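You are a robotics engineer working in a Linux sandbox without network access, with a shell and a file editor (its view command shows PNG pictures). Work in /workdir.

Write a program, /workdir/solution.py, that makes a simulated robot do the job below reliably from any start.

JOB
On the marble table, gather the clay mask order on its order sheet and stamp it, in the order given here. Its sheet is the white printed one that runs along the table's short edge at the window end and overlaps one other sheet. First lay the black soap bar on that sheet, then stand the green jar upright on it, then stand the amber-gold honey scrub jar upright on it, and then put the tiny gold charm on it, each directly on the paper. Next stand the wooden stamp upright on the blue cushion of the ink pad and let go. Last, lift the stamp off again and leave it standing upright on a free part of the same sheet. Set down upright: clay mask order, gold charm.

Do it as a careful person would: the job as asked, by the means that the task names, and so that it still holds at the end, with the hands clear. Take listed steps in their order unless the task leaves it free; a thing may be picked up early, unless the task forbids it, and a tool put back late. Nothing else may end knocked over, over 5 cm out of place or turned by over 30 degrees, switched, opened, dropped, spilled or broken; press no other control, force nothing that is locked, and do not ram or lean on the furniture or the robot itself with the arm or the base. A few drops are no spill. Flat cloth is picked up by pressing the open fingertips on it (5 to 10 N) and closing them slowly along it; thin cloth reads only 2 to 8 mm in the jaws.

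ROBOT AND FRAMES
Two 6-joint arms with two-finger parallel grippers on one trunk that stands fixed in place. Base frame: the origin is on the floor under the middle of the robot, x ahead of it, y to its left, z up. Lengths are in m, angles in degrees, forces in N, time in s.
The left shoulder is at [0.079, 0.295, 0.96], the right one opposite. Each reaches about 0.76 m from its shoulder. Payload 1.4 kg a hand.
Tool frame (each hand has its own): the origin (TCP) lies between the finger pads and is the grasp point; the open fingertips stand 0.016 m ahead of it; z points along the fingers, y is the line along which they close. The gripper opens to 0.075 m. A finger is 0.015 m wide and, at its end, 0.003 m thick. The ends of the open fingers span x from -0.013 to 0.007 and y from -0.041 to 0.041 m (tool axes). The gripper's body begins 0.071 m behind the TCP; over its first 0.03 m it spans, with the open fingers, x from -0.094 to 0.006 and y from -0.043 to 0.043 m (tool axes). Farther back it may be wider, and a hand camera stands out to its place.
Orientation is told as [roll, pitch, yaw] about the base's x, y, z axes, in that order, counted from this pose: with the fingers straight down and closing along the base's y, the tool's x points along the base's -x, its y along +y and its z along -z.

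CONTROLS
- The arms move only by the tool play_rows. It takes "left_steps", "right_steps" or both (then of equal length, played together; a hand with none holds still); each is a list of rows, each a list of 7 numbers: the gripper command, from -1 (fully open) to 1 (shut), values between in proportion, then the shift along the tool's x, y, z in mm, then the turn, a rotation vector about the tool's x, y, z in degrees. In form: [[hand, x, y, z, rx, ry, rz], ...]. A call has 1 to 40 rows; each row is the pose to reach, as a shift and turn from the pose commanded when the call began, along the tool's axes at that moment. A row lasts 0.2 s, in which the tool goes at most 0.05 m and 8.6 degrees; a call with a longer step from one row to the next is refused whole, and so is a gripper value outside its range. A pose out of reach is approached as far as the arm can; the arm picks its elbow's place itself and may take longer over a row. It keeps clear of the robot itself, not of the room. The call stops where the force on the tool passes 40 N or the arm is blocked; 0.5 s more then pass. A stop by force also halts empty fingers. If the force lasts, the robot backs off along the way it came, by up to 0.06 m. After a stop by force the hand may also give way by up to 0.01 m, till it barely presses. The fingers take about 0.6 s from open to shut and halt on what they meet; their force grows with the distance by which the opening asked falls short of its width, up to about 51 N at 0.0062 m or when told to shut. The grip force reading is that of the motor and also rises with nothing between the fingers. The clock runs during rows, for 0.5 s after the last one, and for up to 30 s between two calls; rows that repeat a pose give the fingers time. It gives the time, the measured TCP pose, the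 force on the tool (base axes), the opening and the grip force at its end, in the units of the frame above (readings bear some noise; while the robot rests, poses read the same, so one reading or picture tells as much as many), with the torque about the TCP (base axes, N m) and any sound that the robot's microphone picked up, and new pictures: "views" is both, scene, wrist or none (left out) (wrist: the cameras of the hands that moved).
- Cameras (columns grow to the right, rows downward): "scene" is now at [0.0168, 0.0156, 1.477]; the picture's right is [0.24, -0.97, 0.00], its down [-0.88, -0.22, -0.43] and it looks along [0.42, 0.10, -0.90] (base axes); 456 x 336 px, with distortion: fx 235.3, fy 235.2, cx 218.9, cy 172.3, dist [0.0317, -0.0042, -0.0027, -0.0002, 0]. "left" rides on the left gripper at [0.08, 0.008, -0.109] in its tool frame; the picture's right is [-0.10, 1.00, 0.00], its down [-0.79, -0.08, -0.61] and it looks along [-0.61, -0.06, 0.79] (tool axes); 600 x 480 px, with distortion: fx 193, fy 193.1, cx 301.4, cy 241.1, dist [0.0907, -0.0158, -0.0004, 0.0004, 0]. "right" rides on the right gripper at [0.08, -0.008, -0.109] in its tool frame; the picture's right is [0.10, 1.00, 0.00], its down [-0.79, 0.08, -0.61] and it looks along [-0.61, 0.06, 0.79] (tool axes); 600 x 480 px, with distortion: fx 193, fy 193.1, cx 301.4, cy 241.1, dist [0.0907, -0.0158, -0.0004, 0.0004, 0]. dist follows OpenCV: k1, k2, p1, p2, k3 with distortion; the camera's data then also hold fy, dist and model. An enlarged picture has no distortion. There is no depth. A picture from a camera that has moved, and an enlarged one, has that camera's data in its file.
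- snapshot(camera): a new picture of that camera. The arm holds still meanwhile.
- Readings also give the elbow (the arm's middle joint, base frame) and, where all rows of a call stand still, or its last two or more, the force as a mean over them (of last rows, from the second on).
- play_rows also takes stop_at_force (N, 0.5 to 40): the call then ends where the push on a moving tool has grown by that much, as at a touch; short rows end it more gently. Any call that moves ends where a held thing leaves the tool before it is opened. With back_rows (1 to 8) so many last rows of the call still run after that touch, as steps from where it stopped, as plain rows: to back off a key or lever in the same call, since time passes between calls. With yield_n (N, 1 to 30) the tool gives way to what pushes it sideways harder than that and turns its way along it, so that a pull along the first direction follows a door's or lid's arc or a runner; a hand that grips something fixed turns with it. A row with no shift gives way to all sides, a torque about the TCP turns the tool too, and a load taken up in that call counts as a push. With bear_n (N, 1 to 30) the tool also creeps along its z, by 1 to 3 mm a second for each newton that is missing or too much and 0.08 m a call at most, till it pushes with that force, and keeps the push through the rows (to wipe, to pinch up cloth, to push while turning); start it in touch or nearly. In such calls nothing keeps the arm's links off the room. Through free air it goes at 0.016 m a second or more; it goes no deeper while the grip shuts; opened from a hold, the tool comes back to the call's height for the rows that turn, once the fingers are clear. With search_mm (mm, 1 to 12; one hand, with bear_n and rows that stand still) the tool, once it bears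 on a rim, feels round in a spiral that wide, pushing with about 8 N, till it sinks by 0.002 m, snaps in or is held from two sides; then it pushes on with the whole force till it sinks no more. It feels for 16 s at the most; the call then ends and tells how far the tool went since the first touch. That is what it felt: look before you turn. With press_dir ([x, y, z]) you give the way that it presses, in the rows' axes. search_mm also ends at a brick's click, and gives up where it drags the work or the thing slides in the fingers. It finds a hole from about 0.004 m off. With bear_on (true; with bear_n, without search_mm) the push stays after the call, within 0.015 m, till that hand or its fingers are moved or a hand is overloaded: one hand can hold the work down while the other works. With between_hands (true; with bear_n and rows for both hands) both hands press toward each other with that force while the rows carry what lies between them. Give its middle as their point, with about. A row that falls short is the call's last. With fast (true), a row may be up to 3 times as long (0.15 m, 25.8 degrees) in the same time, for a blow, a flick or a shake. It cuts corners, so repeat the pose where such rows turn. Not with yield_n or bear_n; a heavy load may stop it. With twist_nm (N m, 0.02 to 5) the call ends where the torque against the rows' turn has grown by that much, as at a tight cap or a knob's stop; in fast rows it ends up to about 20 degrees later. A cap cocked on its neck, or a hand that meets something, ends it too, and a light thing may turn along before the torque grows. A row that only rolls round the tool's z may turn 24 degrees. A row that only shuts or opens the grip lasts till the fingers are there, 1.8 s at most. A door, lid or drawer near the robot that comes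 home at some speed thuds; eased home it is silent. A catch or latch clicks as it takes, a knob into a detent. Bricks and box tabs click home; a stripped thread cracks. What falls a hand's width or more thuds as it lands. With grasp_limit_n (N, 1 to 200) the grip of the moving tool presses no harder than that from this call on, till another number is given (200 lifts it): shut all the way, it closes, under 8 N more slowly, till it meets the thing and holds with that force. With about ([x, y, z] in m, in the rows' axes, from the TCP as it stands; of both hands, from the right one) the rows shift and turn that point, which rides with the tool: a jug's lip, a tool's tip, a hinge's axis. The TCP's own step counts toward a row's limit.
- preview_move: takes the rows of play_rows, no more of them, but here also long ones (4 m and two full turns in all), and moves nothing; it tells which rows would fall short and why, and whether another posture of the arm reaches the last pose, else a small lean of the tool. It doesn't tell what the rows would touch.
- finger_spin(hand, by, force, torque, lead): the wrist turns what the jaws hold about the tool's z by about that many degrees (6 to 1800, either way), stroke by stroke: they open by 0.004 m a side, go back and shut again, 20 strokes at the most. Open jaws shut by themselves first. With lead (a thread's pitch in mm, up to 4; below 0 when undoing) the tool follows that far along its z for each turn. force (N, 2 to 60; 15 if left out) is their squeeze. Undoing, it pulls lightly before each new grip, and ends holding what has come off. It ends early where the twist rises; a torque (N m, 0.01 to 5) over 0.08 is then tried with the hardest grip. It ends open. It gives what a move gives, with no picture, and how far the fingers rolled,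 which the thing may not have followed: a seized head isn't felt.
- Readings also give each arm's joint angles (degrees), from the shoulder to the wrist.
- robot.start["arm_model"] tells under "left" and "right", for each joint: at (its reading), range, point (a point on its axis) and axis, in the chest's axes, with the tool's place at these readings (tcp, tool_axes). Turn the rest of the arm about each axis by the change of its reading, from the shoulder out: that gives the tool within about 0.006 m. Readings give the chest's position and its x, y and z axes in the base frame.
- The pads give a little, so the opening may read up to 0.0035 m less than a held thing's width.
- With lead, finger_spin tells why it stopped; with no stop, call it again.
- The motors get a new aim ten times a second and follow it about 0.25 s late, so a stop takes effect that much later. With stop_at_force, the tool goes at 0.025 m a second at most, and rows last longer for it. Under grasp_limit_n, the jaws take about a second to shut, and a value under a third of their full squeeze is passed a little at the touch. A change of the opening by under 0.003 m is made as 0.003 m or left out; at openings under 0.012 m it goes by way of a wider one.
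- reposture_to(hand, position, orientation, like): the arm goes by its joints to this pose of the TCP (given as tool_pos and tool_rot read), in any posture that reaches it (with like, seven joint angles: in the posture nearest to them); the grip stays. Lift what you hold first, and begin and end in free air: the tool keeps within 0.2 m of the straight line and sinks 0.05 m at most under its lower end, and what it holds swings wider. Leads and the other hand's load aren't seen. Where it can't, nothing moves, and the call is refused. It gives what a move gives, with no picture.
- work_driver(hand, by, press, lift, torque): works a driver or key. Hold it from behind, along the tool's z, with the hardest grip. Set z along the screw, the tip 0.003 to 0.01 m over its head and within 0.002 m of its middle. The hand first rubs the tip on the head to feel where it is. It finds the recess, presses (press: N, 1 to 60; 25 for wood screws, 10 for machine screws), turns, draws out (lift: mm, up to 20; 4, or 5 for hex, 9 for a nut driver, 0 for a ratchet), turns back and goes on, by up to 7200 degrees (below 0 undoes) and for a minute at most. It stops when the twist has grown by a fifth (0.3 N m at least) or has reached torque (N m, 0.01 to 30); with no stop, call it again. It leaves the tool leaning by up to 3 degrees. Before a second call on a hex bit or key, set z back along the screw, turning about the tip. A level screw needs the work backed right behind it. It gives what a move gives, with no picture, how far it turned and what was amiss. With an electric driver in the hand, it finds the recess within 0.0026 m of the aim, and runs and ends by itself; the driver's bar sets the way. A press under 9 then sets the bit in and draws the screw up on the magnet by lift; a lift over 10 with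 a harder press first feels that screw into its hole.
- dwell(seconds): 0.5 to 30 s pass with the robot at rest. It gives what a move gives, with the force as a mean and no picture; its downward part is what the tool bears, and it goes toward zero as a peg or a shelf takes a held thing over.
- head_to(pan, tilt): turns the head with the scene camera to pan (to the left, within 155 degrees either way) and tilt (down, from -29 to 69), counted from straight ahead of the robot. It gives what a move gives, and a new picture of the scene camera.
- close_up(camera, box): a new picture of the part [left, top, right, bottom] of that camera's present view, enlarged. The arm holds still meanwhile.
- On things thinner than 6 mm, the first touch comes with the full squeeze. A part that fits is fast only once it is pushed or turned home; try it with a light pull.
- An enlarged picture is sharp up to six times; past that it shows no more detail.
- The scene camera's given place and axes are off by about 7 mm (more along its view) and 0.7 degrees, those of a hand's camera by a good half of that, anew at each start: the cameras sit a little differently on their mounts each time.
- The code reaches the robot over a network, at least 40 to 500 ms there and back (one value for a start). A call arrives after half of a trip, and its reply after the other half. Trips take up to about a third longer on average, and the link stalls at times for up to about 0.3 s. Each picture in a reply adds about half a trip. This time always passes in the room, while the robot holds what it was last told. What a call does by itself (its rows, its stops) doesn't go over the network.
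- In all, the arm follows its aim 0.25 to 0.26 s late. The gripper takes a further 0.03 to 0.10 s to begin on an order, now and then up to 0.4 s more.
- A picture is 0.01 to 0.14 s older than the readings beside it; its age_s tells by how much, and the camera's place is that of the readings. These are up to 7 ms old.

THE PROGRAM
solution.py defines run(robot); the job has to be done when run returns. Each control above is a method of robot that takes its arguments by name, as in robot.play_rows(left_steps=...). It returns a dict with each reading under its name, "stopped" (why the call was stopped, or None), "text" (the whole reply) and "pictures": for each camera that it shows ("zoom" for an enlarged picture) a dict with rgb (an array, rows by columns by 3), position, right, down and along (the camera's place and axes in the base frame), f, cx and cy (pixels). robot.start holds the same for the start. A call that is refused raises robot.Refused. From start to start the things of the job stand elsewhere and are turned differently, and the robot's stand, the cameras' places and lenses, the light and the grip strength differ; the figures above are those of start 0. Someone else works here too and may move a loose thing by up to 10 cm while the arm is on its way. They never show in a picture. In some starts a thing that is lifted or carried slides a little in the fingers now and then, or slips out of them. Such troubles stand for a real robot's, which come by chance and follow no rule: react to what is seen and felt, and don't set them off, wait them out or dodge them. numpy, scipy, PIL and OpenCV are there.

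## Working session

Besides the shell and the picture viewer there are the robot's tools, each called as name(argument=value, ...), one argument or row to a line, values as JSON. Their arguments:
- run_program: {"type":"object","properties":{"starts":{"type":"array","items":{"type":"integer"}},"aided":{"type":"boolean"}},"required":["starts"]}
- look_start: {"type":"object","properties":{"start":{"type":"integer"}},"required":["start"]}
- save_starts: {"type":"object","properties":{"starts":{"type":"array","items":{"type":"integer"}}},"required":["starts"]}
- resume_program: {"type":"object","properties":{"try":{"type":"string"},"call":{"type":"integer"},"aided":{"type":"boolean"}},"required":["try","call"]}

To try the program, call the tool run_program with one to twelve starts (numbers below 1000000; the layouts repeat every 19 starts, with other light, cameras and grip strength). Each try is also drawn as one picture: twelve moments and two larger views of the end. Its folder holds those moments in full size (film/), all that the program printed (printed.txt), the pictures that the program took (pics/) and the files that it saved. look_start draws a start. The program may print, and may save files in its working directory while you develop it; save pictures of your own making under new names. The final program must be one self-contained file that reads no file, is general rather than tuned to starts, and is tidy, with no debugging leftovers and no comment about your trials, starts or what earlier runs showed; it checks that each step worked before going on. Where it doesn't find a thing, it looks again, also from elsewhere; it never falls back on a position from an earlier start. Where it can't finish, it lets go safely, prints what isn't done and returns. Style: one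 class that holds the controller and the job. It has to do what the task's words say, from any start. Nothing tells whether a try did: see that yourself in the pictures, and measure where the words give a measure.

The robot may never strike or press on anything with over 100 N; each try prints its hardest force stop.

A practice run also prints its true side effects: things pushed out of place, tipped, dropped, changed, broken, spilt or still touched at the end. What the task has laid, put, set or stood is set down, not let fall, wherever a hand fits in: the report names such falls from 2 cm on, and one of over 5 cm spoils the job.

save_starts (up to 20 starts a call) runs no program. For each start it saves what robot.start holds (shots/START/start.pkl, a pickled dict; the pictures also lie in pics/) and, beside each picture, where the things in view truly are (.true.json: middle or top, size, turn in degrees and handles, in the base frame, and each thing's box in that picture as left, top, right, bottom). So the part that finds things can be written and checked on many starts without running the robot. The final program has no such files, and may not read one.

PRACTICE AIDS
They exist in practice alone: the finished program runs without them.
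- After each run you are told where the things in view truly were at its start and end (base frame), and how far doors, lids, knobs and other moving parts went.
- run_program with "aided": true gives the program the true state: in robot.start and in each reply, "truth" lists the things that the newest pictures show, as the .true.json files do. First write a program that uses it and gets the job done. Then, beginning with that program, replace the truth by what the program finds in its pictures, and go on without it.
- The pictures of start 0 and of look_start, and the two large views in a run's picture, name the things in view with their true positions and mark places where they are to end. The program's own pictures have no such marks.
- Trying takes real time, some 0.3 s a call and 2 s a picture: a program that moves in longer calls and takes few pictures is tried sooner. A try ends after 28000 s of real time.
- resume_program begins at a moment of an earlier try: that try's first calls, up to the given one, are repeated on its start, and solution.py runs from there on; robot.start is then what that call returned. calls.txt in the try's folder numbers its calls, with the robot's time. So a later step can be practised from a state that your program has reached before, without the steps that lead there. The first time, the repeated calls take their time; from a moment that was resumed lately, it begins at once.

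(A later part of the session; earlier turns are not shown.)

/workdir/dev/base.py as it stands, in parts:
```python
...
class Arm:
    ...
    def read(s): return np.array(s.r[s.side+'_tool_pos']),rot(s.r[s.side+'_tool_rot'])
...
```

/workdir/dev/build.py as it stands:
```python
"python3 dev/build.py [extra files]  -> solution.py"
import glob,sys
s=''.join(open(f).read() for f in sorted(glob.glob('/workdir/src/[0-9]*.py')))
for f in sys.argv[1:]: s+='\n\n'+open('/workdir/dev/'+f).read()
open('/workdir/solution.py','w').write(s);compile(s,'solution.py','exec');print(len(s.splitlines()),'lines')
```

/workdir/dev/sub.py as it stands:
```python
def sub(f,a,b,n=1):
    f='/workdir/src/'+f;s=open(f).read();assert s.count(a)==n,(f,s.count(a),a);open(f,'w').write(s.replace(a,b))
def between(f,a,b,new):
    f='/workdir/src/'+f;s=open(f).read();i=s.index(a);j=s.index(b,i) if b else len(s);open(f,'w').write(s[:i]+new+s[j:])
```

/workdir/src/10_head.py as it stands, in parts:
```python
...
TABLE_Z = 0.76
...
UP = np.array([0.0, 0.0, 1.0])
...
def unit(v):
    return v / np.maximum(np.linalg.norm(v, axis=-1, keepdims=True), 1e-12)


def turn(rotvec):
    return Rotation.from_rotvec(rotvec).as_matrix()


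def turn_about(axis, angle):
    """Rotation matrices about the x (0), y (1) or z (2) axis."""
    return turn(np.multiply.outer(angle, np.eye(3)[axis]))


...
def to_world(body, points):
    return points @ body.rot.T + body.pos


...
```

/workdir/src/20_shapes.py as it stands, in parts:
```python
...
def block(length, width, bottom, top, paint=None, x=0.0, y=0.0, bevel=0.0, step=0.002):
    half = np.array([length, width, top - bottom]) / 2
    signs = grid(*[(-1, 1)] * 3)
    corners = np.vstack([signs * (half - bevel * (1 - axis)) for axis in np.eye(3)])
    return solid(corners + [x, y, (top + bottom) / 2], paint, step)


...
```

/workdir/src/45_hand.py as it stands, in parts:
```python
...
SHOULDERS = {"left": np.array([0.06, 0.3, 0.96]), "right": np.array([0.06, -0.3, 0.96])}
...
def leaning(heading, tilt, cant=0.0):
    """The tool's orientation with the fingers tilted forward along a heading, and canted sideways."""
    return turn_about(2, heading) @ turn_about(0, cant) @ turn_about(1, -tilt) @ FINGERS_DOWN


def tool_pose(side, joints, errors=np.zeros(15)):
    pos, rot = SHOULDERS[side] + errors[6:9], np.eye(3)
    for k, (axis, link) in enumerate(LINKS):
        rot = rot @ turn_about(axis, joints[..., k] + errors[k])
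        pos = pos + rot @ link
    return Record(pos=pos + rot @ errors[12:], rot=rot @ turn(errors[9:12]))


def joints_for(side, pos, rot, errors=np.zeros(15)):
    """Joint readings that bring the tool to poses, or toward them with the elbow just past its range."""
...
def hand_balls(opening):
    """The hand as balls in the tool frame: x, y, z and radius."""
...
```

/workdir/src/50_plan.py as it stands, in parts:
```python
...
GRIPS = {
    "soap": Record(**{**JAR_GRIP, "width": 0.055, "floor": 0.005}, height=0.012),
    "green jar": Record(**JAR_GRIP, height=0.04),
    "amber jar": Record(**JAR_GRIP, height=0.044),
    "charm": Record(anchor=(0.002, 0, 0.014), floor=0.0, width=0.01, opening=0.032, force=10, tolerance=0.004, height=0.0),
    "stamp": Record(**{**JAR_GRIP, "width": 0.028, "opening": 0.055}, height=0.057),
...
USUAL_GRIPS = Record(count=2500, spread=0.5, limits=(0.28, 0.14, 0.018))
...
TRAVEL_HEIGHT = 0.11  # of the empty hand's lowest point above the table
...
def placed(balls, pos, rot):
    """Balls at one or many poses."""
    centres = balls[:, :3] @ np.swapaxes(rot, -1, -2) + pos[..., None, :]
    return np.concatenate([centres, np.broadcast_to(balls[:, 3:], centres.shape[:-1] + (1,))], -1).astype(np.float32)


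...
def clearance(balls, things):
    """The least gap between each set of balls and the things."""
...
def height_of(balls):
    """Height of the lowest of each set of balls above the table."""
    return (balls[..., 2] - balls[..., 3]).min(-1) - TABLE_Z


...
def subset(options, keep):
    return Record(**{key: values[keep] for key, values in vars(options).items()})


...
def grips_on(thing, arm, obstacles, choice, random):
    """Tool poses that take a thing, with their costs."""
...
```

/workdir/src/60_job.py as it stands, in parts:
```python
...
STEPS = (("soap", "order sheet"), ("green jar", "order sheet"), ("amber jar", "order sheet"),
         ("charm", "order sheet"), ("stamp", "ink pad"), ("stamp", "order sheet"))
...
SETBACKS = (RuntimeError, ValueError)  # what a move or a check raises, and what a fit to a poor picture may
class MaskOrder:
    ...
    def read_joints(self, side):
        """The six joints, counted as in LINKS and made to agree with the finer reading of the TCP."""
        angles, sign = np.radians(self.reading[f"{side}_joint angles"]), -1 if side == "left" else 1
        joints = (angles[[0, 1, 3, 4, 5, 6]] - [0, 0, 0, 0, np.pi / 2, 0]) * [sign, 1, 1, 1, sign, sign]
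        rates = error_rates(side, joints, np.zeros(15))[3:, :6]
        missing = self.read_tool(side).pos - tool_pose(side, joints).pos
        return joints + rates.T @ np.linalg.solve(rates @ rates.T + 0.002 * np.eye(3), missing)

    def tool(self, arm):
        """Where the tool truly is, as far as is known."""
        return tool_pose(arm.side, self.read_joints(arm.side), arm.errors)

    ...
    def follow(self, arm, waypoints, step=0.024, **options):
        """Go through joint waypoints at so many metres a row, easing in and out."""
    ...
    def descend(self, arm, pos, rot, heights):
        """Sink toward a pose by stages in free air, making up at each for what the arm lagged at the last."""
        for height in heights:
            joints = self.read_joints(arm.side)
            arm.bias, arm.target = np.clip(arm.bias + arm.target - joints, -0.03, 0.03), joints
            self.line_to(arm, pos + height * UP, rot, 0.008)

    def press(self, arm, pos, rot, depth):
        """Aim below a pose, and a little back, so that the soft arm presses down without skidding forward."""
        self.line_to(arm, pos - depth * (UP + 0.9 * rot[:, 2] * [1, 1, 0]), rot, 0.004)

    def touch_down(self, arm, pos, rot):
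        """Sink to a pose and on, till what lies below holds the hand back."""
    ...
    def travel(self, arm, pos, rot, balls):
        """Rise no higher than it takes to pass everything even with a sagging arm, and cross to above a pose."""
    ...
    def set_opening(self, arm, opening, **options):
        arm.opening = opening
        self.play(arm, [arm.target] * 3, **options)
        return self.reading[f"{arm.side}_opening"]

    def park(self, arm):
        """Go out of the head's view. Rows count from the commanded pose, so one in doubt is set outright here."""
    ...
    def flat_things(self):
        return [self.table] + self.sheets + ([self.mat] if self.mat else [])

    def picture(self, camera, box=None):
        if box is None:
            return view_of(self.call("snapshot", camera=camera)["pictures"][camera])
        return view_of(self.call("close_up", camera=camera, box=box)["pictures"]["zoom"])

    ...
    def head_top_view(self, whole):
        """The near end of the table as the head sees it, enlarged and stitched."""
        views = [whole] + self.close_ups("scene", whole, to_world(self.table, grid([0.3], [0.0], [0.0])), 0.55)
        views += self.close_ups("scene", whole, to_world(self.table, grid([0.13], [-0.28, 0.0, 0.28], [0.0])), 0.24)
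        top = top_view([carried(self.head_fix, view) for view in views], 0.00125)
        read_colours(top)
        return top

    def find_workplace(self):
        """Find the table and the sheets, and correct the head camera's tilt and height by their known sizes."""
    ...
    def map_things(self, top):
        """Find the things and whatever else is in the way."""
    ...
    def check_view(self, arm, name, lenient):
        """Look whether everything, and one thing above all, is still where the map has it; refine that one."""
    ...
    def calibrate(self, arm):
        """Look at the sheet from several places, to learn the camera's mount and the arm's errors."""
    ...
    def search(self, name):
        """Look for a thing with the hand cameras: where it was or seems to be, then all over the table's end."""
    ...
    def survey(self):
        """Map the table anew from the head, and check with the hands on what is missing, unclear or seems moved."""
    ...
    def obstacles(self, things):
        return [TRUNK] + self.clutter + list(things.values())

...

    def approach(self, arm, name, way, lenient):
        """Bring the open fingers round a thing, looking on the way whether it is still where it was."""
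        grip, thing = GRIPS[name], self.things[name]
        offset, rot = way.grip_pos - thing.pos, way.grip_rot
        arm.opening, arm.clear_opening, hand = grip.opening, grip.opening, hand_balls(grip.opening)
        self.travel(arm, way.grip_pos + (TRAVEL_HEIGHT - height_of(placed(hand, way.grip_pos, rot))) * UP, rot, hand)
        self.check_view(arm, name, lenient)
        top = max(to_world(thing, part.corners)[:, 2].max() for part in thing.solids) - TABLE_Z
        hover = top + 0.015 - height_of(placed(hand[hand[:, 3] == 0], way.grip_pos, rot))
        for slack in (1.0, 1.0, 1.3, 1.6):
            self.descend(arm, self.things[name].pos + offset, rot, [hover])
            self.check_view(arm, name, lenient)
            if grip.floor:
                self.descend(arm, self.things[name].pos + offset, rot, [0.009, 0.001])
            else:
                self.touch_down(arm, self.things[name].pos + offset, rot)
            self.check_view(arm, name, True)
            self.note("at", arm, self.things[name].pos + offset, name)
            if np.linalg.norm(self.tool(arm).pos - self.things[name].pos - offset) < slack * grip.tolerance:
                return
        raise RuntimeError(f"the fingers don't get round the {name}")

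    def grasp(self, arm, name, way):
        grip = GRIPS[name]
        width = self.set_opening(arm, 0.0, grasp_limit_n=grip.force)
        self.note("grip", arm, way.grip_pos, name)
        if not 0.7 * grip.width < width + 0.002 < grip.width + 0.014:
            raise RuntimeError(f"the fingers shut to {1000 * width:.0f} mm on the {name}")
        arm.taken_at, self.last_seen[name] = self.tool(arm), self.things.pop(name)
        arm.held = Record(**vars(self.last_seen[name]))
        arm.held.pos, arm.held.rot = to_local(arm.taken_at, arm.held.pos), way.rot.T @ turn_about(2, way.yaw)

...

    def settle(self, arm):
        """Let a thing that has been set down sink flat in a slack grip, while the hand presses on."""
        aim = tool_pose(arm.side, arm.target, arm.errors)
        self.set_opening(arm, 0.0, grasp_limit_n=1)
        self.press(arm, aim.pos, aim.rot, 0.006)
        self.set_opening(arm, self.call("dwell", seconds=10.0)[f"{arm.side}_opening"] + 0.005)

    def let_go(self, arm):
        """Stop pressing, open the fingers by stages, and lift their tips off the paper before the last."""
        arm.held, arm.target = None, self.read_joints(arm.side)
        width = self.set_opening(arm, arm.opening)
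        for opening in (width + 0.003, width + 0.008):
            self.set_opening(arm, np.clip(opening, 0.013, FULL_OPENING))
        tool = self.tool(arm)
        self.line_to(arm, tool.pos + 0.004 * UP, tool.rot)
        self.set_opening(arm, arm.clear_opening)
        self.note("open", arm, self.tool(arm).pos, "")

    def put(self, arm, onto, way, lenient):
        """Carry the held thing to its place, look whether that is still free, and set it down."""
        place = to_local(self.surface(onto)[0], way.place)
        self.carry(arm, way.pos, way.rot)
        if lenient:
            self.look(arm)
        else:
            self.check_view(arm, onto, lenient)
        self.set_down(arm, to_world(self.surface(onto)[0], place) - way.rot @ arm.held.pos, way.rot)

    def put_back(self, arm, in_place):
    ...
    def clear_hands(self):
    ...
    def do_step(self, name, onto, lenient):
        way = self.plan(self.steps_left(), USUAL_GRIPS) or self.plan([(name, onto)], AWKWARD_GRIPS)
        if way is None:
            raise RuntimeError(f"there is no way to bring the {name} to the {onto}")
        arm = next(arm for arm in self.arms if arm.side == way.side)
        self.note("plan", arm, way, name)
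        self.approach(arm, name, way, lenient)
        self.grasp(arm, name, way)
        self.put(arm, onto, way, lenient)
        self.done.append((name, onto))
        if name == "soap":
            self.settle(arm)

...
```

```bash
cd /workdir; cat > /tmp/e2.py <<'E'
exec(open('/workdir/dev/sub.py').read())
between('60_job.py','    def settle','    def let_go','''    def settle(self, arm, level):
        """Press a thing that has been set down, in a slack grip and ever harder, till it has sunk flat."""
        aim = tool_pose(arm.side, arm.target, arm.errors)
        self.set_opening(arm, 0.0, grasp_limit_n=1)
        for depth in (0.006, 0.014, 0.022, 0.03):
            self.press(arm, aim.pos, aim.rot, depth)
            width = self.call("dwell", seconds=10.0)[f"{arm.side}_opening"]
            self.note("settle", arm, level * UP, "")
            if self.tool(arm).pos[2] < level + 0.0015:
                break
        self.set_opening(arm, width + 0.005)

''')
sub('60_job.py','''        self.set_down(arm, to_world(self.surface(onto)[0], place) - way.rot @ arm.held.pos, way.rot)
''','''        pos = to_world(self.surface(onto)[0], place) - way.rot @ arm.held.pos
        self.set_down(arm, pos, way.rot)
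        return pos
''')
sub('60_job.py','''        self.put(arm, onto, way, lenient)
''','''        pos = self.put(arm, onto, way, lenient)
''')
sub('60_job.py','self.settle(arm)','self.settle(arm, pos[2])')
sub('60_job.py','''            if grip.floor:
                self.descend(arm, self.things[name].pos + offset, rot, [0.009, 0.001])
            else:
                self.touch_down(arm, self.things[name].pos + offset, rot)
''','''            self.descend(arm, self.things[name].pos + offset, rot, [0.012, 0.005, 0.0005] if name == "charm" else [0.009, 0.001])
''')
sub('50_plan.py','anchor=(0.002, 0, 0.014), floor=0.0,','anchor=(0.0015, 0, 0.009), floor=0.003,')
E
python3 /tmp/e2.py
cat > dev/exp4.py <<'E'
RANDOM=[False];_transfers=transfers
def transfers(thing,*a,**k):
    ways=_transfers(thing,*a,**k)
    if RANDOM[0] and len(ways.cost):
        ways.cost=ways.cost+np.random.uniform(0,2.5,5000)[ways.spot]-3*np.linalg.norm(ways.place-thing.pos,axis=1)
    return ways
TN={'soap':'soap bar','charm':'small gold charm','sheet':'clay mask order sheet'}
class Exp(MaskOrder):
    T={};home=None;line='';twist=np.zeros(3)
    def call(s,c,**k):
        r=super().call(c,**k)
        for t in r.get('truth',[]): s.T[t['name']]=t
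        return r
    def surface(s,name): return (s.home,[]) if name=='home' else super().surface(name)
    def note(s,tag,arm,x,name):
        if tag in('at','grip','down','settle'):
            t=s.T[TN[s.name]];e=(s.tool(arm).pos-x)*1000;h=unit(np.cross(s.tool(arm).rot[:,1],UP))
            if tag=='at': s.c0=np.array(t['centre']);s.line+=f" at[{e@h:.0f},{e[2]:.1f}]" if s.name=='charm' else ''
            if tag=='grip' and s.name=='charm': s.line+=f" w{s.reading[arm.side+'_opening']*1000:.1f} f{(t['centre']-s.c0)@h*1000:.0f} T{t['tilt']}"
            if tag in('down','settle'): s.line+=f" {tag[0]}[{e[2]:.1f}] z{t['centre'][2]*1000-760:.0f} T{t['tilt']}";s.c1=np.array(t['centre'])
    def set_down(s,arm,pos,rot):
        if arm.held.name=='soap':
            h=unit(np.cross(rot[:,1],UP));rot=turn(s.twist[0]*h+s.twist[1]*rot[:,1])@rot
        super().set_down(arm,pos,rot)
    def move(s,name,onto):
        s.name=name;thing=s.things[name];others={k:v for k,v in s.things.items() if k!=name};found=[];sh0=np.array(s.T[TN['sheet']]['own_corners'])
        for arm in s.arms:
            grips=grips_on(thing,arm,s.obstacles(others),USUAL_GRIPS,s.random)
            if name=='charm' and len(grips.cost): grips.cost=grips.cost+s.lean*np.arccos(-grips.rot[:,2,2])
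            if len(grips.cost): found.append(transfers(thing,arm,grips,*s.surface(onto),s.obstacles(others),s.random))
        ways=Record(**{key:np.concatenate([vars(w)[key] for w in found]) for key in vars(found[0])});way=subset(ways,ways.cost.argmin())
        arm=next(a for a in s.arms if a.side==way.side);s.line=f"{name[0]}>{onto[0]} {arm.side[0]} t{np.degrees(np.arccos(-way.rot[2,2])):.0f}";s.c1=np.zeros(3)
        try:
            s.approach(arm,name,way,False);s.grasp(arm,name,way);pos=s.put(arm,onto,way,True)
            if name=='soap': s.settle(arm,pos[2])
        except SETBACKS as e: s.line+=' !'+str(e)[-40:]
        s.clear_hands();s.map_things(s.head_top_view(s.picture('scene')));t=s.T[TN[name]]
        if name not in s.things: s.search(name)
        print(s.line,f"=> T{t['tilt']} mv{np.linalg.norm((t['centre']-s.c1)[:2])*1000:.0f} sh{np.abs(s.T[TN['sheet']]['own_corners']-sh0).max()*1000:.0f}",np.degrees(s.twist[:2]).round() if name=='soap' else '')
        return t['tilt']<30 or t['tilt']>170
    def work(s):
        s.clear_hands();s.map_things(s.find_workplace())
        for arm in s.arms: s.calibrate(arm)
        s.survey();RANDOM[0]=True;s.done=list(STEPS);rng=np.random.default_rng()
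        s.home=Record(name='home',pos=s.things['charm'].pos.copy(),rot=np.eye(3),solids=[block(0.07,0.07,-0.0002,0.0)])
        for k in range(NC):
            s.lean=rng.choice([0,-3])
            if not s.move('charm',('order sheet','home')[k%2]): break
        for k in range(NS):
            s.twist=np.radians([[0,8],[0,-8],[6,0]][k%3])*rng.choice([-1,1])
            if not s.move('soap','order sheet'): break
def run(robot): Exp(robot).run()
NC,NS=8,6
E
python3 dev/build.py exp4.py
```

```text
1515 lines
```

run_program(
  starts=[201,204,209],
  aided=true,
)

```text
start 201: the program ran to its end; ended at 889 s after 464 calls; force stops 0; side effects: none; picture: runs/055_start201/film.png
truly, at the start (base frame, m): soap bar middle [0.536, -0.241, 0.772], turned 91.0 degrees; clay mask order sheet middle [0.663, 0.016, 0.76], its own corners [[0.771, 0.163, 0.76], [0.561, 0.167, 0.76], [0.555, -0.13, 0.76], [0.765, -0.134, 0.76]], 100% lying open; clay mask jar middle [0.51, 0.01, 0.784], turned 180.0 degrees; scrub jar middle [0.51, 0.1, 0.786], turned 180.0 degrees; small gold charm middle [0.538, -0.113, 0.769], turned 99.0 degrees; rubber stamp middle [0.661, 0.266, 0.798], turned -63.0 degrees; ink pad top [0.502, 0.305, 0.774], turned -76.0 degrees; jar lid middle [0.51, 0.1, 0.809], turned 180.0 degrees; jar lid middle [0.51, 0.01, 0.805], turned 180.0 degrees; ink pad middle [0.537, 0.314, 0.768], turned -76.0 degrees
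truly, at the end (base frame, m): soap bar middle [0.62, -0.057, 0.772], turned 73.0 degrees; clay mask order sheet middle [0.672, 0.01, 0.76], its own corners [[0.788, 0.149, 0.76], [0.579, 0.166, 0.76], [0.555, -0.13, 0.76], [0.764, -0.147, 0.76]], 100% lying open; clay mask jar middle [0.51, 0.01, 0.784], turned 180.0 degrees; scrub jar middle [0.51, 0.1, 0.786], turned 180.0 degrees; small gold charm middle [0.553, -0.101, 0.769], turned 64.0 degrees; rubber stamp middle [0.661, 0.266, 0.798], turned -63.0 degrees; ink pad top [0.502, 0.305, 0.774], turned -76.0 degrees; ink pad middle [0.537, 0.314, 0.768], turned -76.0 degrees
c>o r t47 at[3,1.0] w5.5 f-1 T1 d[0.1] z10 T1 => T0 mv1 sh1 
c>h r t47 at[-1,0.0] w6.0 f1 T3 d[1.7] z13 T3 => T0 mv0 sh11 
c>o r t45 at[-1,-0.1] w6.2 f2 T1 d[-1.1] z9 T0 => T1 mv2 sh1 
c>h r t42 at[-0,-0.9] w5.9 f-1 T2 d[-0.4] z10 T2 => T0 mv1 sh2 
c>o r t46 at[-2,-0.8] w5.5 f7 T5 d[0.9] z13 T5 => T1 mv1 sh5 
c>h r t47 at[5,4.5] at[4,6.4] at[-1,0.9] w6.2 f-1 T2 d[-0.7] z10 T2 => T0 mv0 sh0 
c>o r t31 at[-1,-1.5] w6.9 f1 T1 d[1.6] z11 T1 => T0 mv2 sh4 
c>h r t30 at[-0,-0.4] w6.8 f3 T1 d[1.8] z13 T0 => T2 mv0 sh1 
s>o r t42 d[-1.4] z13 T2 s[-5.2] z12 T0 => T0 mv2 sh5 [-0. -8.]
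s>o r t48 d[5.7] z17 T6 s[1.8] z13 T2 s[1.0] z13 T2 => T0 mv1 sh3 [-0.  8.]
s>o r t47 d[2.8] z15 T7 s[2.4] z16 T8 s[-1.8] z14 T5 => T0 mv2 sh5 [-6. -0.]
s>o r t45 d[5.9] z17 T7 s[1.1] z13 T3 => T0 mv5 sh2 [0. 8.]
s>o r t48 d[3.9] z18 T7 s[-0.4] z13 T1 => T0 mv1 sh2 [-0.  8.]
s>o r t48 d[0.8] z16 T7 s[0.3] z16 T8 => T0 mv2 sh7 [-6. -0.]

start 204: the program ran to its end; ended at 893 s after 467 calls; force stops 0; side effects: order was pushed out of place; picture: runs/055_start204/film.png
truly, at the start (base frame, m): soap bar middle [0.69, -0.313, 0.772], turned 134.0 degrees; clay mask order sheet middle [0.599, -0.014, 0.76], its own corners [[0.571, 0.165, 0.76], [0.42, 0.02, 0.76], [0.626, -0.194, 0.76], [0.777, -0.048, 0.76]], 100% lying open; clay mask jar middle [0.495, -0.127, 0.784], turned -135.0 degrees; scrub jar middle [0.431, -0.064, 0.786], turned -135.0 degrees; small gold charm middle [0.701, -0.18, 0.769], turned 96.0 degrees; rubber stamp middle [0.416, 0.25, 0.798], turned 125.0 degrees; ink pad top [0.244, 0.153, 0.774], turned -105.0 degrees; ink pad middle [0.279, 0.144, 0.768], turned -105.0 degrees; jar lid middle [0.431, -0.064, 0.809], turned -135.0 degrees; jar lid middle [0.495, -0.127, 0.805], turned -135.0 degrees; jar lid middle [0.491, 0.301, 0.807], turned -120.0 degrees; cream jar middle [0.491, 0.301, 0.785], turned -120.0 degrees
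truly, at the end (base frame, m): soap bar middle [0.513, 0.123, 0.772], turned 143.0 degrees; clay mask order sheet middle [0.535, 0.071, 0.76], its own corners [[0.526, 0.253, 0.76], [0.361, 0.123, 0.76], [0.545, -0.111, 0.76], [0.71, 0.019, 0.76]], 100% lying open; clay mask jar middle [0.495, -0.127, 0.784], turned -135.0 degrees; scrub jar middle [0.431, -0.064, 0.786], turned -135.0 degrees; small gold charm middle [0.691, -0.181, 0.769], turned -1.0 degrees; rubber stamp middle [0.416, 0.25, 0.798], turned 125.0 degrees; ink pad top [0.244, 0.153, 0.774], turned -105.0 degrees; jar lid middle [0.491, 0.301, 0.807], turned -120.0 degrees; cream jar middle [0.491, 0.301, 0.785], turned -120.0 degrees; ink pad middle [0.279, 0.144, 0.768], turned -105.0 degrees
c>o r t47 at[4,7.8] at[-1,-2.3] w6.4 f-1 T0 d[1.1] z13 T0 => T0 mv1 sh0 
c>h r t47 at[-1,-0.3] w6.2 f7 T3 !e commanded pose is now the measured one => T0 mv652 sh2 
c>o l t47 at[2,4.0] at[-3,-2.0] w6.2 f4 T0 d[0.5] z12 T1 => T0 mv1 sh2 
c>h r t47 at[-1,-2.0] w5.9 f6 T1 d[-0.3] z9 T1 => T0 mv0 sh13 
c>o r t48 at[-5,-1.8] at[-4,-1.6] at[-0,-0.2] w6.2 f-1 T0 d[-0.6] z10 T1 => T0 mv2 sh2 
c>h r t46 at[2,2.8] w0.7 f-2 T2 !the fingers shut to 1 mm on the charm => T0 mv533 sh0 
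c>o r t46 at[4,5.9] at[0,1.7] w6.8 f-1 T0 d[3.9] z13 T2 => T0 mv4 sh0 
c>h r t47 at[-4,-1.3] at[-1,-1.9] w7.0 f-3 T1 d[-0.1] z9 T0 => T0 mv1 sh3 
s>o r t50 d[4.6] z18 T7 s[-0.5] z14 T4 => T0 mv1 sh13 [0. 8.]
s>o l t38 d[4.5] z19 T10 s[-3.7] z12 T0 => T0 mv0 sh6 [ 0. -8.]
s>o l t35 d[5.3] z16 T6 s[2.1] z14 T4 s[0.9] z14 T3 => T0 mv0 sh5 [-6. -0.]
s>o l t37 d[17.0] z13 T2 s[-0.4] z12 T0 => T0 mv1 sh119 [-0. -8.]
s>o l t26 d[1.6] z16 T5 s[-2.4] z12 T0 => T0 mv1 sh7 [-0.  8.]
s>o l t20 d[1.3] z16 T7 s[-0.7] z15 T7 => T0 mv2 sh12 [6. 0.]

start 209: the program ran to its end; ended at 974 s after 462 calls; force stops 0; side effects: none; picture: runs/055_start209/film.png
truly, at the start (base frame, m): soap bar middle [0.608, -0.16, 0.772], turned -173.0 degrees; clay mask order sheet middle [0.563, 0.092, 0.76], its own corners [[0.536, 0.272, 0.76], [0.385, 0.126, 0.76], [0.591, -0.088, 0.76], [0.742, 0.058, 0.76]], 100% lying open; clay mask jar middle [0.46, -0.021, 0.784], turned -135.0 degrees; scrub jar middle [0.396, 0.043, 0.786], turned -135.0 degrees; rubber stamp middle [0.45, 0.252, 0.798], turned -35.0 degrees; ink pad top [0.347, 0.137, 0.774], turned 53.0 degrees; ink pad middle [0.318, 0.158, 0.768], turned 53.0 degrees; jar lid middle [0.396, 0.043, 0.809], turned -135.0 degrees; jar lid middle [0.46, -0.021, 0.805], turned -135.0 degrees; jar lid middle [0.456, 0.407, 0.807], turned -120.0 degrees; cream jar middle [0.456, 0.407, 0.785], turned -120.0 degrees
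truly, at the end (base frame, m): soap bar middle [0.54, 0.052, 0.772], turned 122.0 degrees; clay mask order sheet middle [0.58, 0.075, 0.76], its own corners [[0.561, 0.256, 0.76], [0.403, 0.118, 0.76], [0.598, -0.106, 0.76], [0.756, 0.032, 0.76]], 100% lying open; clay mask jar middle [0.46, -0.021, 0.784], turned -135.0 degrees; scrub jar middle [0.396, 0.043, 0.786], turned -135.0 degrees; rubber stamp middle [0.45, 0.252, 0.798], turned -35.0 degrees; ink pad top [0.347, 0.137, 0.774], turned 53.0 degrees; jar lid middle [0.456, 0.407, 0.807], turned -120.0 degrees; cream jar middle [0.456, 0.407, 0.785], turned -120.0 degrees; ink pad middle [0.318, 0.158, 0.768], turned 53.0 degrees
c>o r t44 at[1,2.0] w6.0 f-2 T3 d[6.4] z18 T2 => T0 mv3 sh0 
c>h r t45 at[-0,1.1] w6.3 f1 T2 d[0.1] z10 T2 => T2 mv1 sh1 
c>o r t46 at[2,9.0] at[-1,-2.5] w6.0 f2 T0 d[-0.6] z9 T1 => T0 mv1 sh10 
c>h r t46 at[0,1.8] w6.5 f-0 T3 d[-0.6] z10 T4 => T0 mv1 sh4 
c>o r t47 at[3,4.2] at[-4,-1.7] w8.5 f0 T0 d[0.8] z9 T0 => T3 mv1 sh10 
c>h r t44 at[4,5.0] at[-2,-2.3] w6.0 f0 T1 d[3.3] z12 T1 => T0 mv3 sh2 
c>o r t47 at[-2,-2.4] w6.3 f3 T1 d[2.7] z13 T1 => T0 mv2 sh13 
c>h r t46 at[2,4.9] at[-1,-1.7] w6.0 f-1 T1 d[1.2] z11 T1 => T0 mv3 sh0 
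s>o r t26 d[2.7] z16 T6 s[-4.2] z13 T1 => T0 mv1 sh4 [0. 8.]
s>o r t38 d[4.8] z17 T6 s[0.5] z13 T0 => T0 mv0 sh9 [-0.  8.]
s>o l t21 d[1.7] z15 T6 s[-2.7] z13 T2 => T0 mv13 sh7 [-6. -0.]
s>o l t40 d[3.7] z19 T10 s[-2.8] z12 T0 => T0 mv0 sh3 [-0. -8.]
s>o l t28 d[5.7] z19 T10 s[-1.2] z12 T0 => T0 mv0 sh1 [ 0. -8.]
s>o l t28 d[1.6] z15 T6 s[-1.2] z14 T4 => T0 mv4 sh1 [6. 0.]
```

```bash
cd /workdir; cat > /tmp/e3.py <<'E'
exec(open('/workdir/dev/sub.py').read())
sub('50_plan.py','anchor=(0.0015, 0, 0.009), floor=0.003,','anchor=(0.0015, 0, 0.009), floor=0.0,')
between('60_job.py','    def approach','    def grasp','''    def approach(self, arm, name, way, lenient):
        """Bring the open fingers round a thing, looking on the way whether it is still where it was.

        For a tiny thing they feel for the table, unless there is paper under them, which they would pinch up.
        """
        grip, thing = GRIPS[name], self.things[name]
        offset, rot = way.grip_pos - thing.pos, way.grip_rot
        arm.opening, arm.clear_opening, hand = grip.opening, grip.opening, hand_balls(grip.opening)
        fingers = placed(hand[hand[:, 3] == 0], way.grip_pos, rot)
        over_paper = clearance(fingers, self.flat_things()[1:]) < 0.003
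        self.travel(arm, way.grip_pos + (TRAVEL_HEIGHT - height_of(placed(hand, way.grip_pos, rot))) * UP, rot, hand)
        self.check_view(arm, name, lenient)
        top = max(to_world(thing, part.corners)[:, 2].max() for part in thing.solids) - TABLE_Z
        for slack in (1.0, 1.0, 1.3, 1.6):
            self.descend(arm, self.things[name].pos + offset, rot, [top + 0.015 - height_of(fingers)])
            self.check_view(arm, name, lenient)
            if grip.floor:
                self.descend(arm, self.things[name].pos + offset, rot, [0.009, 0.001])
            elif over_paper:
                self.descend(arm, self.things[name].pos + offset, rot, [0.014, 0.007, 0.0025])
            else:
                self.touch_down(arm, self.things[name].pos + offset, rot)
            self.check_view(arm, name, True)
            self.note("at", arm, self.things[name].pos + offset, name)
            if np.linalg.norm(self.tool(arm).pos - self.things[name].pos - offset) < slack * grip.tolerance:
                return
        raise RuntimeError(f"the fingers don't get round the {name}")

''')
E
python3 /tmp/e3.py; sed -i 's/^NC,NS=.*/NC,NS=14,0/' dev/exp4.py; python3 dev/build.py exp4.py
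```

```text
1524 lines
```

run_program(
  starts=[201,205,208],
  aided=true,
)

```text
start 201: the program ran to its end; ended at 155 s after 85 calls; force stops 0; side effects: gold charm tipped; picture: runs/056_start201/film.png
truly, at the start (base frame, m): soap bar middle [0.536, -0.241, 0.772], turned 91.0 degrees; clay mask order sheet middle [0.663, 0.016, 0.76], its own corners [[0.771, 0.163, 0.76], [0.561, 0.167, 0.76], [0.555, -0.13, 0.76], [0.765, -0.134, 0.76]], 100% lying open; clay mask jar middle [0.51, 0.01, 0.784], turned 180.0 degrees; scrub jar middle [0.51, 0.1, 0.786], turned 180.0 degrees; small gold charm middle [0.538, -0.113, 0.769], turned 99.0 degrees; rubber stamp middle [0.661, 0.266, 0.798], turned -63.0 degrees; ink pad top [0.502, 0.305, 0.774], turned -76.0 degrees; jar lid middle [0.51, 0.1, 0.809], turned 180.0 degrees; jar lid middle [0.51, 0.01, 0.805], turned 180.0 degrees; ink pad middle [0.537, 0.314, 0.768], turned -76.0 degrees
truly, at the end (base frame, m): soap bar middle [0.536, -0.241, 0.772], turned 91.0 degrees; clay mask order sheet middle [0.666, 0.016, 0.76], its own corners [[0.771, 0.164, 0.76], [0.561, 0.164, 0.76], [0.561, -0.133, 0.76], [0.771, -0.133, 0.76]], 100% lying open; clay mask jar middle [0.51, 0.01, 0.784], turned 180.0 degrees; scrub jar middle [0.51, 0.1, 0.786], turned 180.0 degrees; small gold charm middle [0.539, -0.099, 0.763], turned 100.0 degrees; rubber stamp middle [0.661, 0.266, 0.798], turned -63.0 degrees; ink pad top [0.502, 0.305, 0.774], turned -76.0 degrees; ink pad middle [0.537, 0.314, 0.768], turned -76.0 degrees
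c>o r t38 at[-2,-0.0] w6.6 f-4 T1 d[-0.6] z10 T2 => T0 mv1 sh2 
c>h r t45 at[-1,0.9] w6.1 f0 T5 d[2.3] z13 T5 => T104 mv13 sh5

start 205: the program crashed; ended at 537 s after 308 calls; force stops 0; side effects: none; picture: runs/056_start205/film.png
truly, at the start (base frame, m): soap bar middle [0.692, -0.232, 0.772], turned -114.0 degrees; clay mask order sheet middle [0.634, 0.021, 0.76], its own corners [[0.607, 0.201, 0.76], [0.455, 0.055, 0.76], [0.662, -0.159, 0.76], [0.813, -0.013, 0.76]], 100% lying open; clay mask jar middle [0.53, -0.092, 0.784], turned -135.0 degrees; scrub jar middle [0.467, -0.028, 0.786], turned -135.0 degrees; rubber stamp middle [0.448, 0.248, 0.798], turned -1.0 degrees; ink pad top [0.343, 0.102, 0.774], turned -9.0 degrees; ink pad middle [0.349, 0.138, 0.768], turned -9.0 degrees; jar lid middle [0.467, -0.028, 0.809], turned -135.0 degrees; jar lid middle [0.527, 0.336, 0.807], turned -120.0 degrees; jar lid middle [0.53, -0.092, 0.805], turned -135.0 degrees; cream jar middle [0.527, 0.336, 0.785], turned -120.0 degrees
truly, at the end (base frame, m): soap bar middle [0.692, -0.232, 0.772], turned -114.0 degrees; clay mask order sheet middle [0.652, 0.036, 0.763], its own corners [[0.628, 0.216, 0.76], [0.474, 0.074, 0.765], [0.673, -0.14, 0.787], [0.829, -0.003, 0.762]], 100% lying open; clay mask jar middle [0.53, -0.092, 0.784], turned -135.0 degrees; scrub jar middle [0.467, -0.028, 0.786], turned -135.0 degrees; small gold charm middle [0.539, 0.106, 0.769], turned 32.0 degrees; rubber stamp middle [0.448, 0.248, 0.798], turned -1.0 degrees; ink pad top [0.343, 0.102, 0.774], turned -9.0 degrees; jar lid middle [0.527, 0.336, 0.807], turned -120.0 degrees; cream jar middle [0.527, 0.336, 0.785], turned -120.0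 degrees
c>o r t44 at[-0,-0.1] w7.0 f0 T1 d[1.6] z9 T1 => T0 mv3 sh1 
c>h r t45 at[0,1.0] w6.0 f3 T1 d[-2.0] z12 T2 => T0 mv1 sh10 
c>o r t46 at[0,-0.1] w7.0 f1 T0 d[5.3] z14 T2 => T2 mv6 sh1 
c>h r t47 at[-0,2.9] w0.7 f1 T2 !the fingers shut to 1 mm on the charm => T3 mv671 sh9 
c>o r t46 at[1,0.2] w7.1 f1 T3 d[-0.8] z9 T0 => T9 mv4 sh21 
c>h r t46 at[1,7.1] at[-1,2.1] w0.7 f-1 T2 !the fingers shut to 1 mm on the charm => T1 mv691 sh10 
c>o r t46 at[2,0.7] w6.1 f3 T2 d[-0.2] z10 T3 => T0 mv0 sh13 
c>h r t38 at[2,7.4] at[-2,0.6] w6.5 f4 T1 d[-1.0] z10 T2 => T0 mv2 sh8 
c>o r t38 at[-2,0.0] w6.5 f4 T0 d[2.2] z11 T0 => T0 mv2 sh0 
c>h r t38 at[4,9.9] at[-3,0.4] w0.7 f8 T1 !the fingers shut to 1 mm on the charm => T0 mv549 sh19 
Traceback (most recent call last):
  File "solution.py", line 1523, in run
    def run(robot): Exp(robot).run()
                    ~~~~~~~~~~~~~~^^
  File "solution.py", line 1461, in run
    self.work()
    ~~~~~~~~~^^
  File "solution.py", line 1519, in work
    if not s.move('charm',('order sheet','home')[k%2]): break
           ~~~~~~^^^^^^^^^^^^^^^^^^^^^^^^^^^^^^^^^^^^^
  File "solution.py", line 1502, in move
    ways=Record(**{key:np.concatenate([vars(w)[key] for w in found]) for key in vars(found[0])});way=subset(ways,ways.cost.argmin())
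                                                                                     ~~~~~^^^
IndexError: list index out of range

start 208: the program ran to its end; ended at 326 s after 202 calls; force stops 0; side effects: gold charm tipped; picture: runs/056_start208/film.png
truly, at the start (base frame, m): soap bar middle [0.528, -0.204, 0.772], turned -104.0 degrees; clay mask order sheet middle [0.663, 0.016, 0.76], its own corners [[0.771, 0.163, 0.76], [0.561, 0.167, 0.76], [0.555, -0.13, 0.76], [0.765, -0.134, 0.76]], 100% lying open; clay mask jar middle [0.51, 0.01, 0.784], turned 180.0 degrees; scrub jar middle [0.51, 0.1, 0.786], turned 180.0 degrees; small gold charm middle [0.546, -0.103, 0.769], turned -133.0 degrees; rubber stamp middle [0.661, 0.315, 0.798], turned 21.0 degrees; jar lid middle [0.51, 0.1, 0.809], turned 180.0 degrees; jar lid middle [0.51, 0.01, 0.805], turned 180.0 degrees; ink pad middle [0.536, 0.293, 0.768], turned -89.0 degrees
truly, at the end (base frame, m): soap bar middle [0.528, -0.204, 0.772], turned -104.0 degrees; clay mask order sheet middle [0.662, 0.008, 0.76], its own corners [[0.762, 0.16, 0.76], [0.552, 0.153, 0.76], [0.562, -0.143, 0.76], [0.772, -0.137, 0.76]], 100% lying open; clay mask jar middle [0.51, 0.01, 0.784], turned 180.0 degrees; scrub jar middle [0.51, 0.1, 0.786], turned 180.0 degrees; small gold charm middle [0.519, -0.091, 0.763], turned -60.0 degrees; rubber stamp middle [0.661, 0.315, 0.798], turned 21.0 degrees; ink pad top [0.5, 0.292, 0.774], turned -89.0 degrees; ink pad middle [0.536, 0.293, 0.768], turned -89.0 degrees
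c>o r t29 at[0,-0.7] w9.5 f-0 T7 !e commanded pose is now the measured one => T0 mv618 sh0 
c>h r t46 at[2,4.0] at[-3,0.5] w6.7 f1 T7 d[-0.5] z10 T7 => T0 mv2 sh8 
c>o r t35 at[-1,1.0] w7.6 f2 T0 d[0.9] z11 T4 => T0 mv4 sh0 
c>h r t46 at[-1,0.0] w6.2 f-1 T2 d[0.2] z10 T1 => T0 mv0 sh6 
c>o r t26 at[-1,1.8] w7.3 f1 T0 d[2.7] z13 T1 => T0 mv2 sh0 
c>h r t45 at[0,2.1] w9.8 f3 T6 d[-0.4] z15 T6 => T104 mv17 sh1
```

```bash
cd /workdir; cat > dev/exp5.py <<'E'
class Exp(MaskOrder):
    def sink(s,arm,pos,rot,heights):
        for h in heights:
            if s.tool(arm).pos[2]>pos[2]+h+0.0015: s.descend(arm,pos,rot,[h])
    def work(s):
        s.clear_hands();rng=np.random.default_rng();res={};arm=s.arms[1]
        for k in range(14):
            el=np.radians([36,38,42,48,55,65,80][k%7]);rot=leaning(rng.uniform(-0.6,0.6),np.radians(rng.uniform(35,52)));b=rng.uniform(-0.5,0.0)
            P=SHOULDERS['right']+np.outer(np.arange(0.4,0.75,0.0005),[np.cos(b),np.sin(b),0])+[0,0,-0.12]
            rot=turn_about(2,b)@rot;q=joints_for('right',P,np.tile(rot,(len(P),1,1)));pos=P[np.abs(q[:,2]-el).argmin()];line=f'{np.degrees(el):.0f}'
            for m,(f,H) in enumerate([(s.descend,[0.009,0.001]),(s.sink,[0.009,0.001,0.001,0.001]),(s.descend,[0.016,0.008,0.003,0.0]),(s.sink,[0.016,0.008,0.003,0.0,0.0,0.0])]):
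                arm.bias=np.zeros(6)
                try:
                    s.follow(arm,[joints_for('right',pos+0.07*UP-0.05*np.array([np.cos(b),np.sin(b),0]),rot),joints_for('right',pos+0.07*UP,rot)])
                    if m<2: s.descend(arm,pos,rot,[0.035])
                    f(arm,pos,rot,H);e=(s.tool(arm).pos-pos-H[-1]*UP)@turn_about(2,b)*1000
                    line+=f" | {e[0]:5.1f} {e[2]:5.1f}";res.setdefault(m,[]).append([np.hypot(e[0],e[1]),e[2]])
                except SETBACKS as x: line+=' | '+str(x)[-20:];s.park(arm)
        for k,v in res.items(): v=np.array(v);print(k,'xy',np.percentile(v[:,0],[50,85,100]).round(1),'z',np.sort(v[:,1]).round().astype(int))
        s.done=list(STEPS)
def run(robot): Exp(robot).run()
E
python3 dev/build.py exp5.py
```

```text
1492 lines
```

run_program(
  starts=[204,209],
  aided=true,
)

```text
start 204: the program ran to its end; ended at 463 s after 249 calls; force stops 0; side effects: none; picture: runs/057_start204/film.png
truly, at the start (base frame, m): soap bar middle [0.69, -0.313, 0.772], turned 134.0 degrees; clay mask order sheet middle [0.599, -0.014, 0.76], its own corners [[0.571, 0.165, 0.76], [0.42, 0.02, 0.76], [0.626, -0.194, 0.76], [0.777, -0.048, 0.76]], 100% lying open; clay mask jar middle [0.495, -0.127, 0.784], turned -135.0 degrees; scrub jar middle [0.431, -0.064, 0.786], turned -135.0 degrees; small gold charm middle [0.701, -0.18, 0.769], turned 96.0 degrees; rubber stamp middle [0.416, 0.25, 0.798], turned 125.0 degrees; ink pad top [0.244, 0.153, 0.774], turned -105.0 degrees; ink pad middle [0.279, 0.144, 0.768], turned -105.0 degrees; jar lid middle [0.431, -0.064, 0.809], turned -135.0 degrees; jar lid middle [0.495, -0.127, 0.805], turned -135.0 degrees; jar lid middle [0.491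, 0.301, 0.807], turned -120.0 degrees; cream jar middle [0.491, 0.301, 0.785], turned -120.0 degrees
truly, at the end (base frame, m): soap bar middle [0.69, -0.313, 0.772], turned 134.0 degrees; clay mask order sheet middle [0.599, -0.014, 0.76], its own corners [[0.571, 0.165, 0.76], [0.42, 0.02, 0.76], [0.626, -0.194, 0.76], [0.777, -0.048, 0.76]], 100% lying open; clay mask jar middle [0.495, -0.127, 0.784], turned -135.0 degrees; scrub jar middle [0.431, -0.064, 0.786], turned -135.0 degrees; small gold charm middle [0.701, -0.18, 0.769], turned 96.0 degrees; rubber stamp middle [0.416, 0.25, 0.798], turned 125.0 degrees; ink pad top [0.244, 0.153, 0.774], turned -105.0 degrees; jar lid middle [0.491, 0.301, 0.807], turned -120.0 degrees; jar lid middle [0.495, -0.127, 0.805], turned -135.0 degrees; cream jar middle [0.491, 0.301, 0.785], turned -120.0 degrees; ink pad middle [0.279, 0.144, 0.768], turned -105.0 degrees; packed mailer middle [0.89, -0.231, 0.782], turned -135.0 degrees
0 xy [1.2 2.4 4.1] z [-3 -2 -2 -2  0  1  1  2  3  3  4  6  7  9]
1 xy [2.  3.5 4. ] z [-11  -8  -6  -5  -5  -5  -4  -3  -1  -1   0   0   1   3]
2 xy [1.2 1.9 3.2] z [-7 -5 -5 -4 -2 -1  0  0  0  0  1  2  2  4]
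3 xy [1.4 3.  4.5] z [-5 -4 -4 -3 -3 -2 -2 -1 -1  0  0  1  1  1]

start 209: the program ran to its end; ended at 513 s after 244 calls; force stops 0; side effects: none; picture: runs/057_start209/film.png
truly, at the start (base frame, m): soap bar middle [0.608, -0.16, 0.772], turned -173.0 degrees; clay mask order sheet middle [0.563, 0.092, 0.76], its own corners [[0.536, 0.272, 0.76], [0.385, 0.126, 0.76], [0.591, -0.088, 0.76], [0.742, 0.058, 0.76]], 100% lying open; clay mask jar middle [0.46, -0.021, 0.784], turned -135.0 degrees; scrub jar middle [0.396, 0.043, 0.786], turned -135.0 degrees; rubber stamp middle [0.45, 0.252, 0.798], turned -35.0 degrees; ink pad top [0.347, 0.137, 0.774], turned 53.0 degrees; ink pad middle [0.318, 0.158, 0.768], turned 53.0 degrees; jar lid middle [0.396, 0.043, 0.809], turned -135.0 degrees; jar lid middle [0.46, -0.021, 0.805], turned -135.0 degrees; jar lid middle [0.456, 0.407, 0.807], turned -120.0 degrees; cream jar middle [0.456, 0.407, 0.785], turned -120.0 degrees
truly, at the end (base frame, m): soap bar middle [0.608, -0.16, 0.772], turned -173.0 degrees; clay mask order sheet middle [0.563, 0.092, 0.76], its own corners [[0.536, 0.272, 0.76], [0.385, 0.126, 0.76], [0.591, -0.088, 0.76], [0.742, 0.058, 0.76]], 100% lying open; clay mask jar middle [0.46, -0.021, 0.784], turned -135.0 degrees; scrub jar middle [0.396, 0.043, 0.786], turned -135.0 degrees; rubber stamp middle [0.45, 0.252, 0.798], turned -35.0 degrees; ink pad top [0.347, 0.137, 0.774], turned 53.0 degrees; jar lid middle [0.456, 0.407, 0.807], turned -120.0 degrees; cream jar middle [0.456, 0.407, 0.785], turned -120.0 degrees; packed mailer middle [0.855, -0.125, 0.782], turned -135.0 degrees; jar lid middle [0.46, -0.021, 0.805], turned -135.0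 degrees; ink pad middle [0.318, 0.158, 0.768], turned 53.0 degrees
0 xy [1.3 2.7 5.1] z [-9 -8 -6 -5 -2 -1 -1  0  0  1  3  4  8  9]
1 xy [1.6 5.4 7.3] z [-18  -9  -3  -2  -2  -2  -2  -2  -2  -1  -1  -1   0   1]
2 xy [2.5 5.5 7.5] z [-18 -12  -6  -3  -3  -2  -1  -1   1   2   2   6   7  10]
3 xy [1.2 2.4 7.1] z [-9 -8 -7 -6 -5 -3 -2 -1 -1  0  0  1  1  1]
```

```bash
cd /workdir; cat > dev/exp6.py <<'E'
class Exp(MaskOrder):
    def work(s):
        import pickle
        s.clear_hands();rng=np.random.default_rng(3);arm=s.arms[1];D=[]
        for k in range(36):
            el=np.radians([36,38,42,48,55,70][k%6]);rot=leaning(rng.uniform(-0.6,0.6),np.radians(rng.uniform(35,52)));b=rng.uniform(-0.5,0.0)
            P=SHOULDERS['right']+np.outer(np.arange(0.4,0.75,0.0005),[np.cos(b),np.sin(b),0])+[0,0,-0.12]
            rot=turn_about(2,b)@rot;q=joints_for('right',P,np.tile(rot,(len(P),1,1)));pos=P[np.abs(q[:,2]-el).argmin()]
            arm.bias=np.zeros(6)
            try:
                s.follow(arm,[joints_for('right',pos+0.07*UP-0.05*np.array([np.cos(b),np.sin(b),0]),rot),joints_for('right',pos+0.07*UP,rot)])
                for h in (0.035,0.016,0.008,0.003,0.0):
                    q0,s0=s.read_joints('right'),arm.sense.copy();c0=joints_for('right',arm.command.pos,arm.command.rot);s.descend(arm,pos,rot,[h])
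                    D.append(dict(k=k,h=h,q0=q0,q1=s.read_joints('right'),t=arm.target.copy(),s0=s0,s1=arm.sense.copy(),bias=arm.bias.copy(),e=(s.tool(arm).pos-pos-h*UP)@turn_about(2,b),c0=c0,cmd=arm.command,raw=s.reading['right_joint angles'],F=s.reading['right_force']))
            except SETBACKS as x: print(x);s.park(arm)
        pickle.dump([{**d,'cmd':vars(d['cmd'])} for d in D],open('d.pkl','wb'));s.done=list(STEPS)
def run(robot): Exp(robot).run()
E
python3 dev/build.py exp6.py
```

```text
1488 lines
```

run_program(
  starts=[209],
  aided=true,
)

```text
start 209: the program ran to its end; ended at 439 s after 220 calls; force stops 0; side effects: none; picture: runs/058_start209/film.png
truly, at the start (base frame, m): soap bar middle [0.608, -0.16, 0.772], turned -173.0 degrees; clay mask order sheet middle [0.563, 0.092, 0.76], its own corners [[0.536, 0.272, 0.76], [0.385, 0.126, 0.76], [0.591, -0.088, 0.76], [0.742, 0.058, 0.76]], 100% lying open; clay mask jar middle [0.46, -0.021, 0.784], turned -135.0 degrees; scrub jar middle [0.396, 0.043, 0.786], turned -135.0 degrees; rubber stamp middle [0.45, 0.252, 0.798], turned -35.0 degrees; ink pad top [0.347, 0.137, 0.774], turned 53.0 degrees; ink pad middle [0.318, 0.158, 0.768], turned 53.0 degrees; jar lid middle [0.396, 0.043, 0.809], turned -135.0 degrees; jar lid middle [0.46, -0.021, 0.805], turned -135.0 degrees; jar lid middle [0.456, 0.407, 0.807], turned -120.0 degrees; cream jar middle [0.456, 0.407, 0.785], turned -120.0 degrees
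truly, at the end (base frame, m): soap bar middle [0.608, -0.16, 0.772], turned -173.0 degrees; clay mask order sheet middle [0.563, 0.092, 0.76], its own corners [[0.536, 0.272, 0.76], [0.385, 0.126, 0.76], [0.591, -0.088, 0.76], [0.742, 0.058, 0.76]], 100% lying open; clay mask jar middle [0.46, -0.021, 0.784], turned -135.0 degrees; scrub jar middle [0.396, 0.043, 0.786], turned -135.0 degrees; rubber stamp middle [0.45, 0.252, 0.798], turned -35.0 degrees; ink pad top [0.347, 0.137, 0.774], turned 53.0 degrees; jar lid middle [0.456, 0.407, 0.807], turned -120.0 degrees; cream jar middle [0.456, 0.407, 0.785], turned -120.0 degrees; packed mailer middle [0.855, -0.125, 0.782], turned -135.0 degrees; jar lid middle [0.46, -0.021, 0.805], turned -135.0 degrees; ink pad middle [0.318, 0.158, 0.768], turned 53.0 degrees
```

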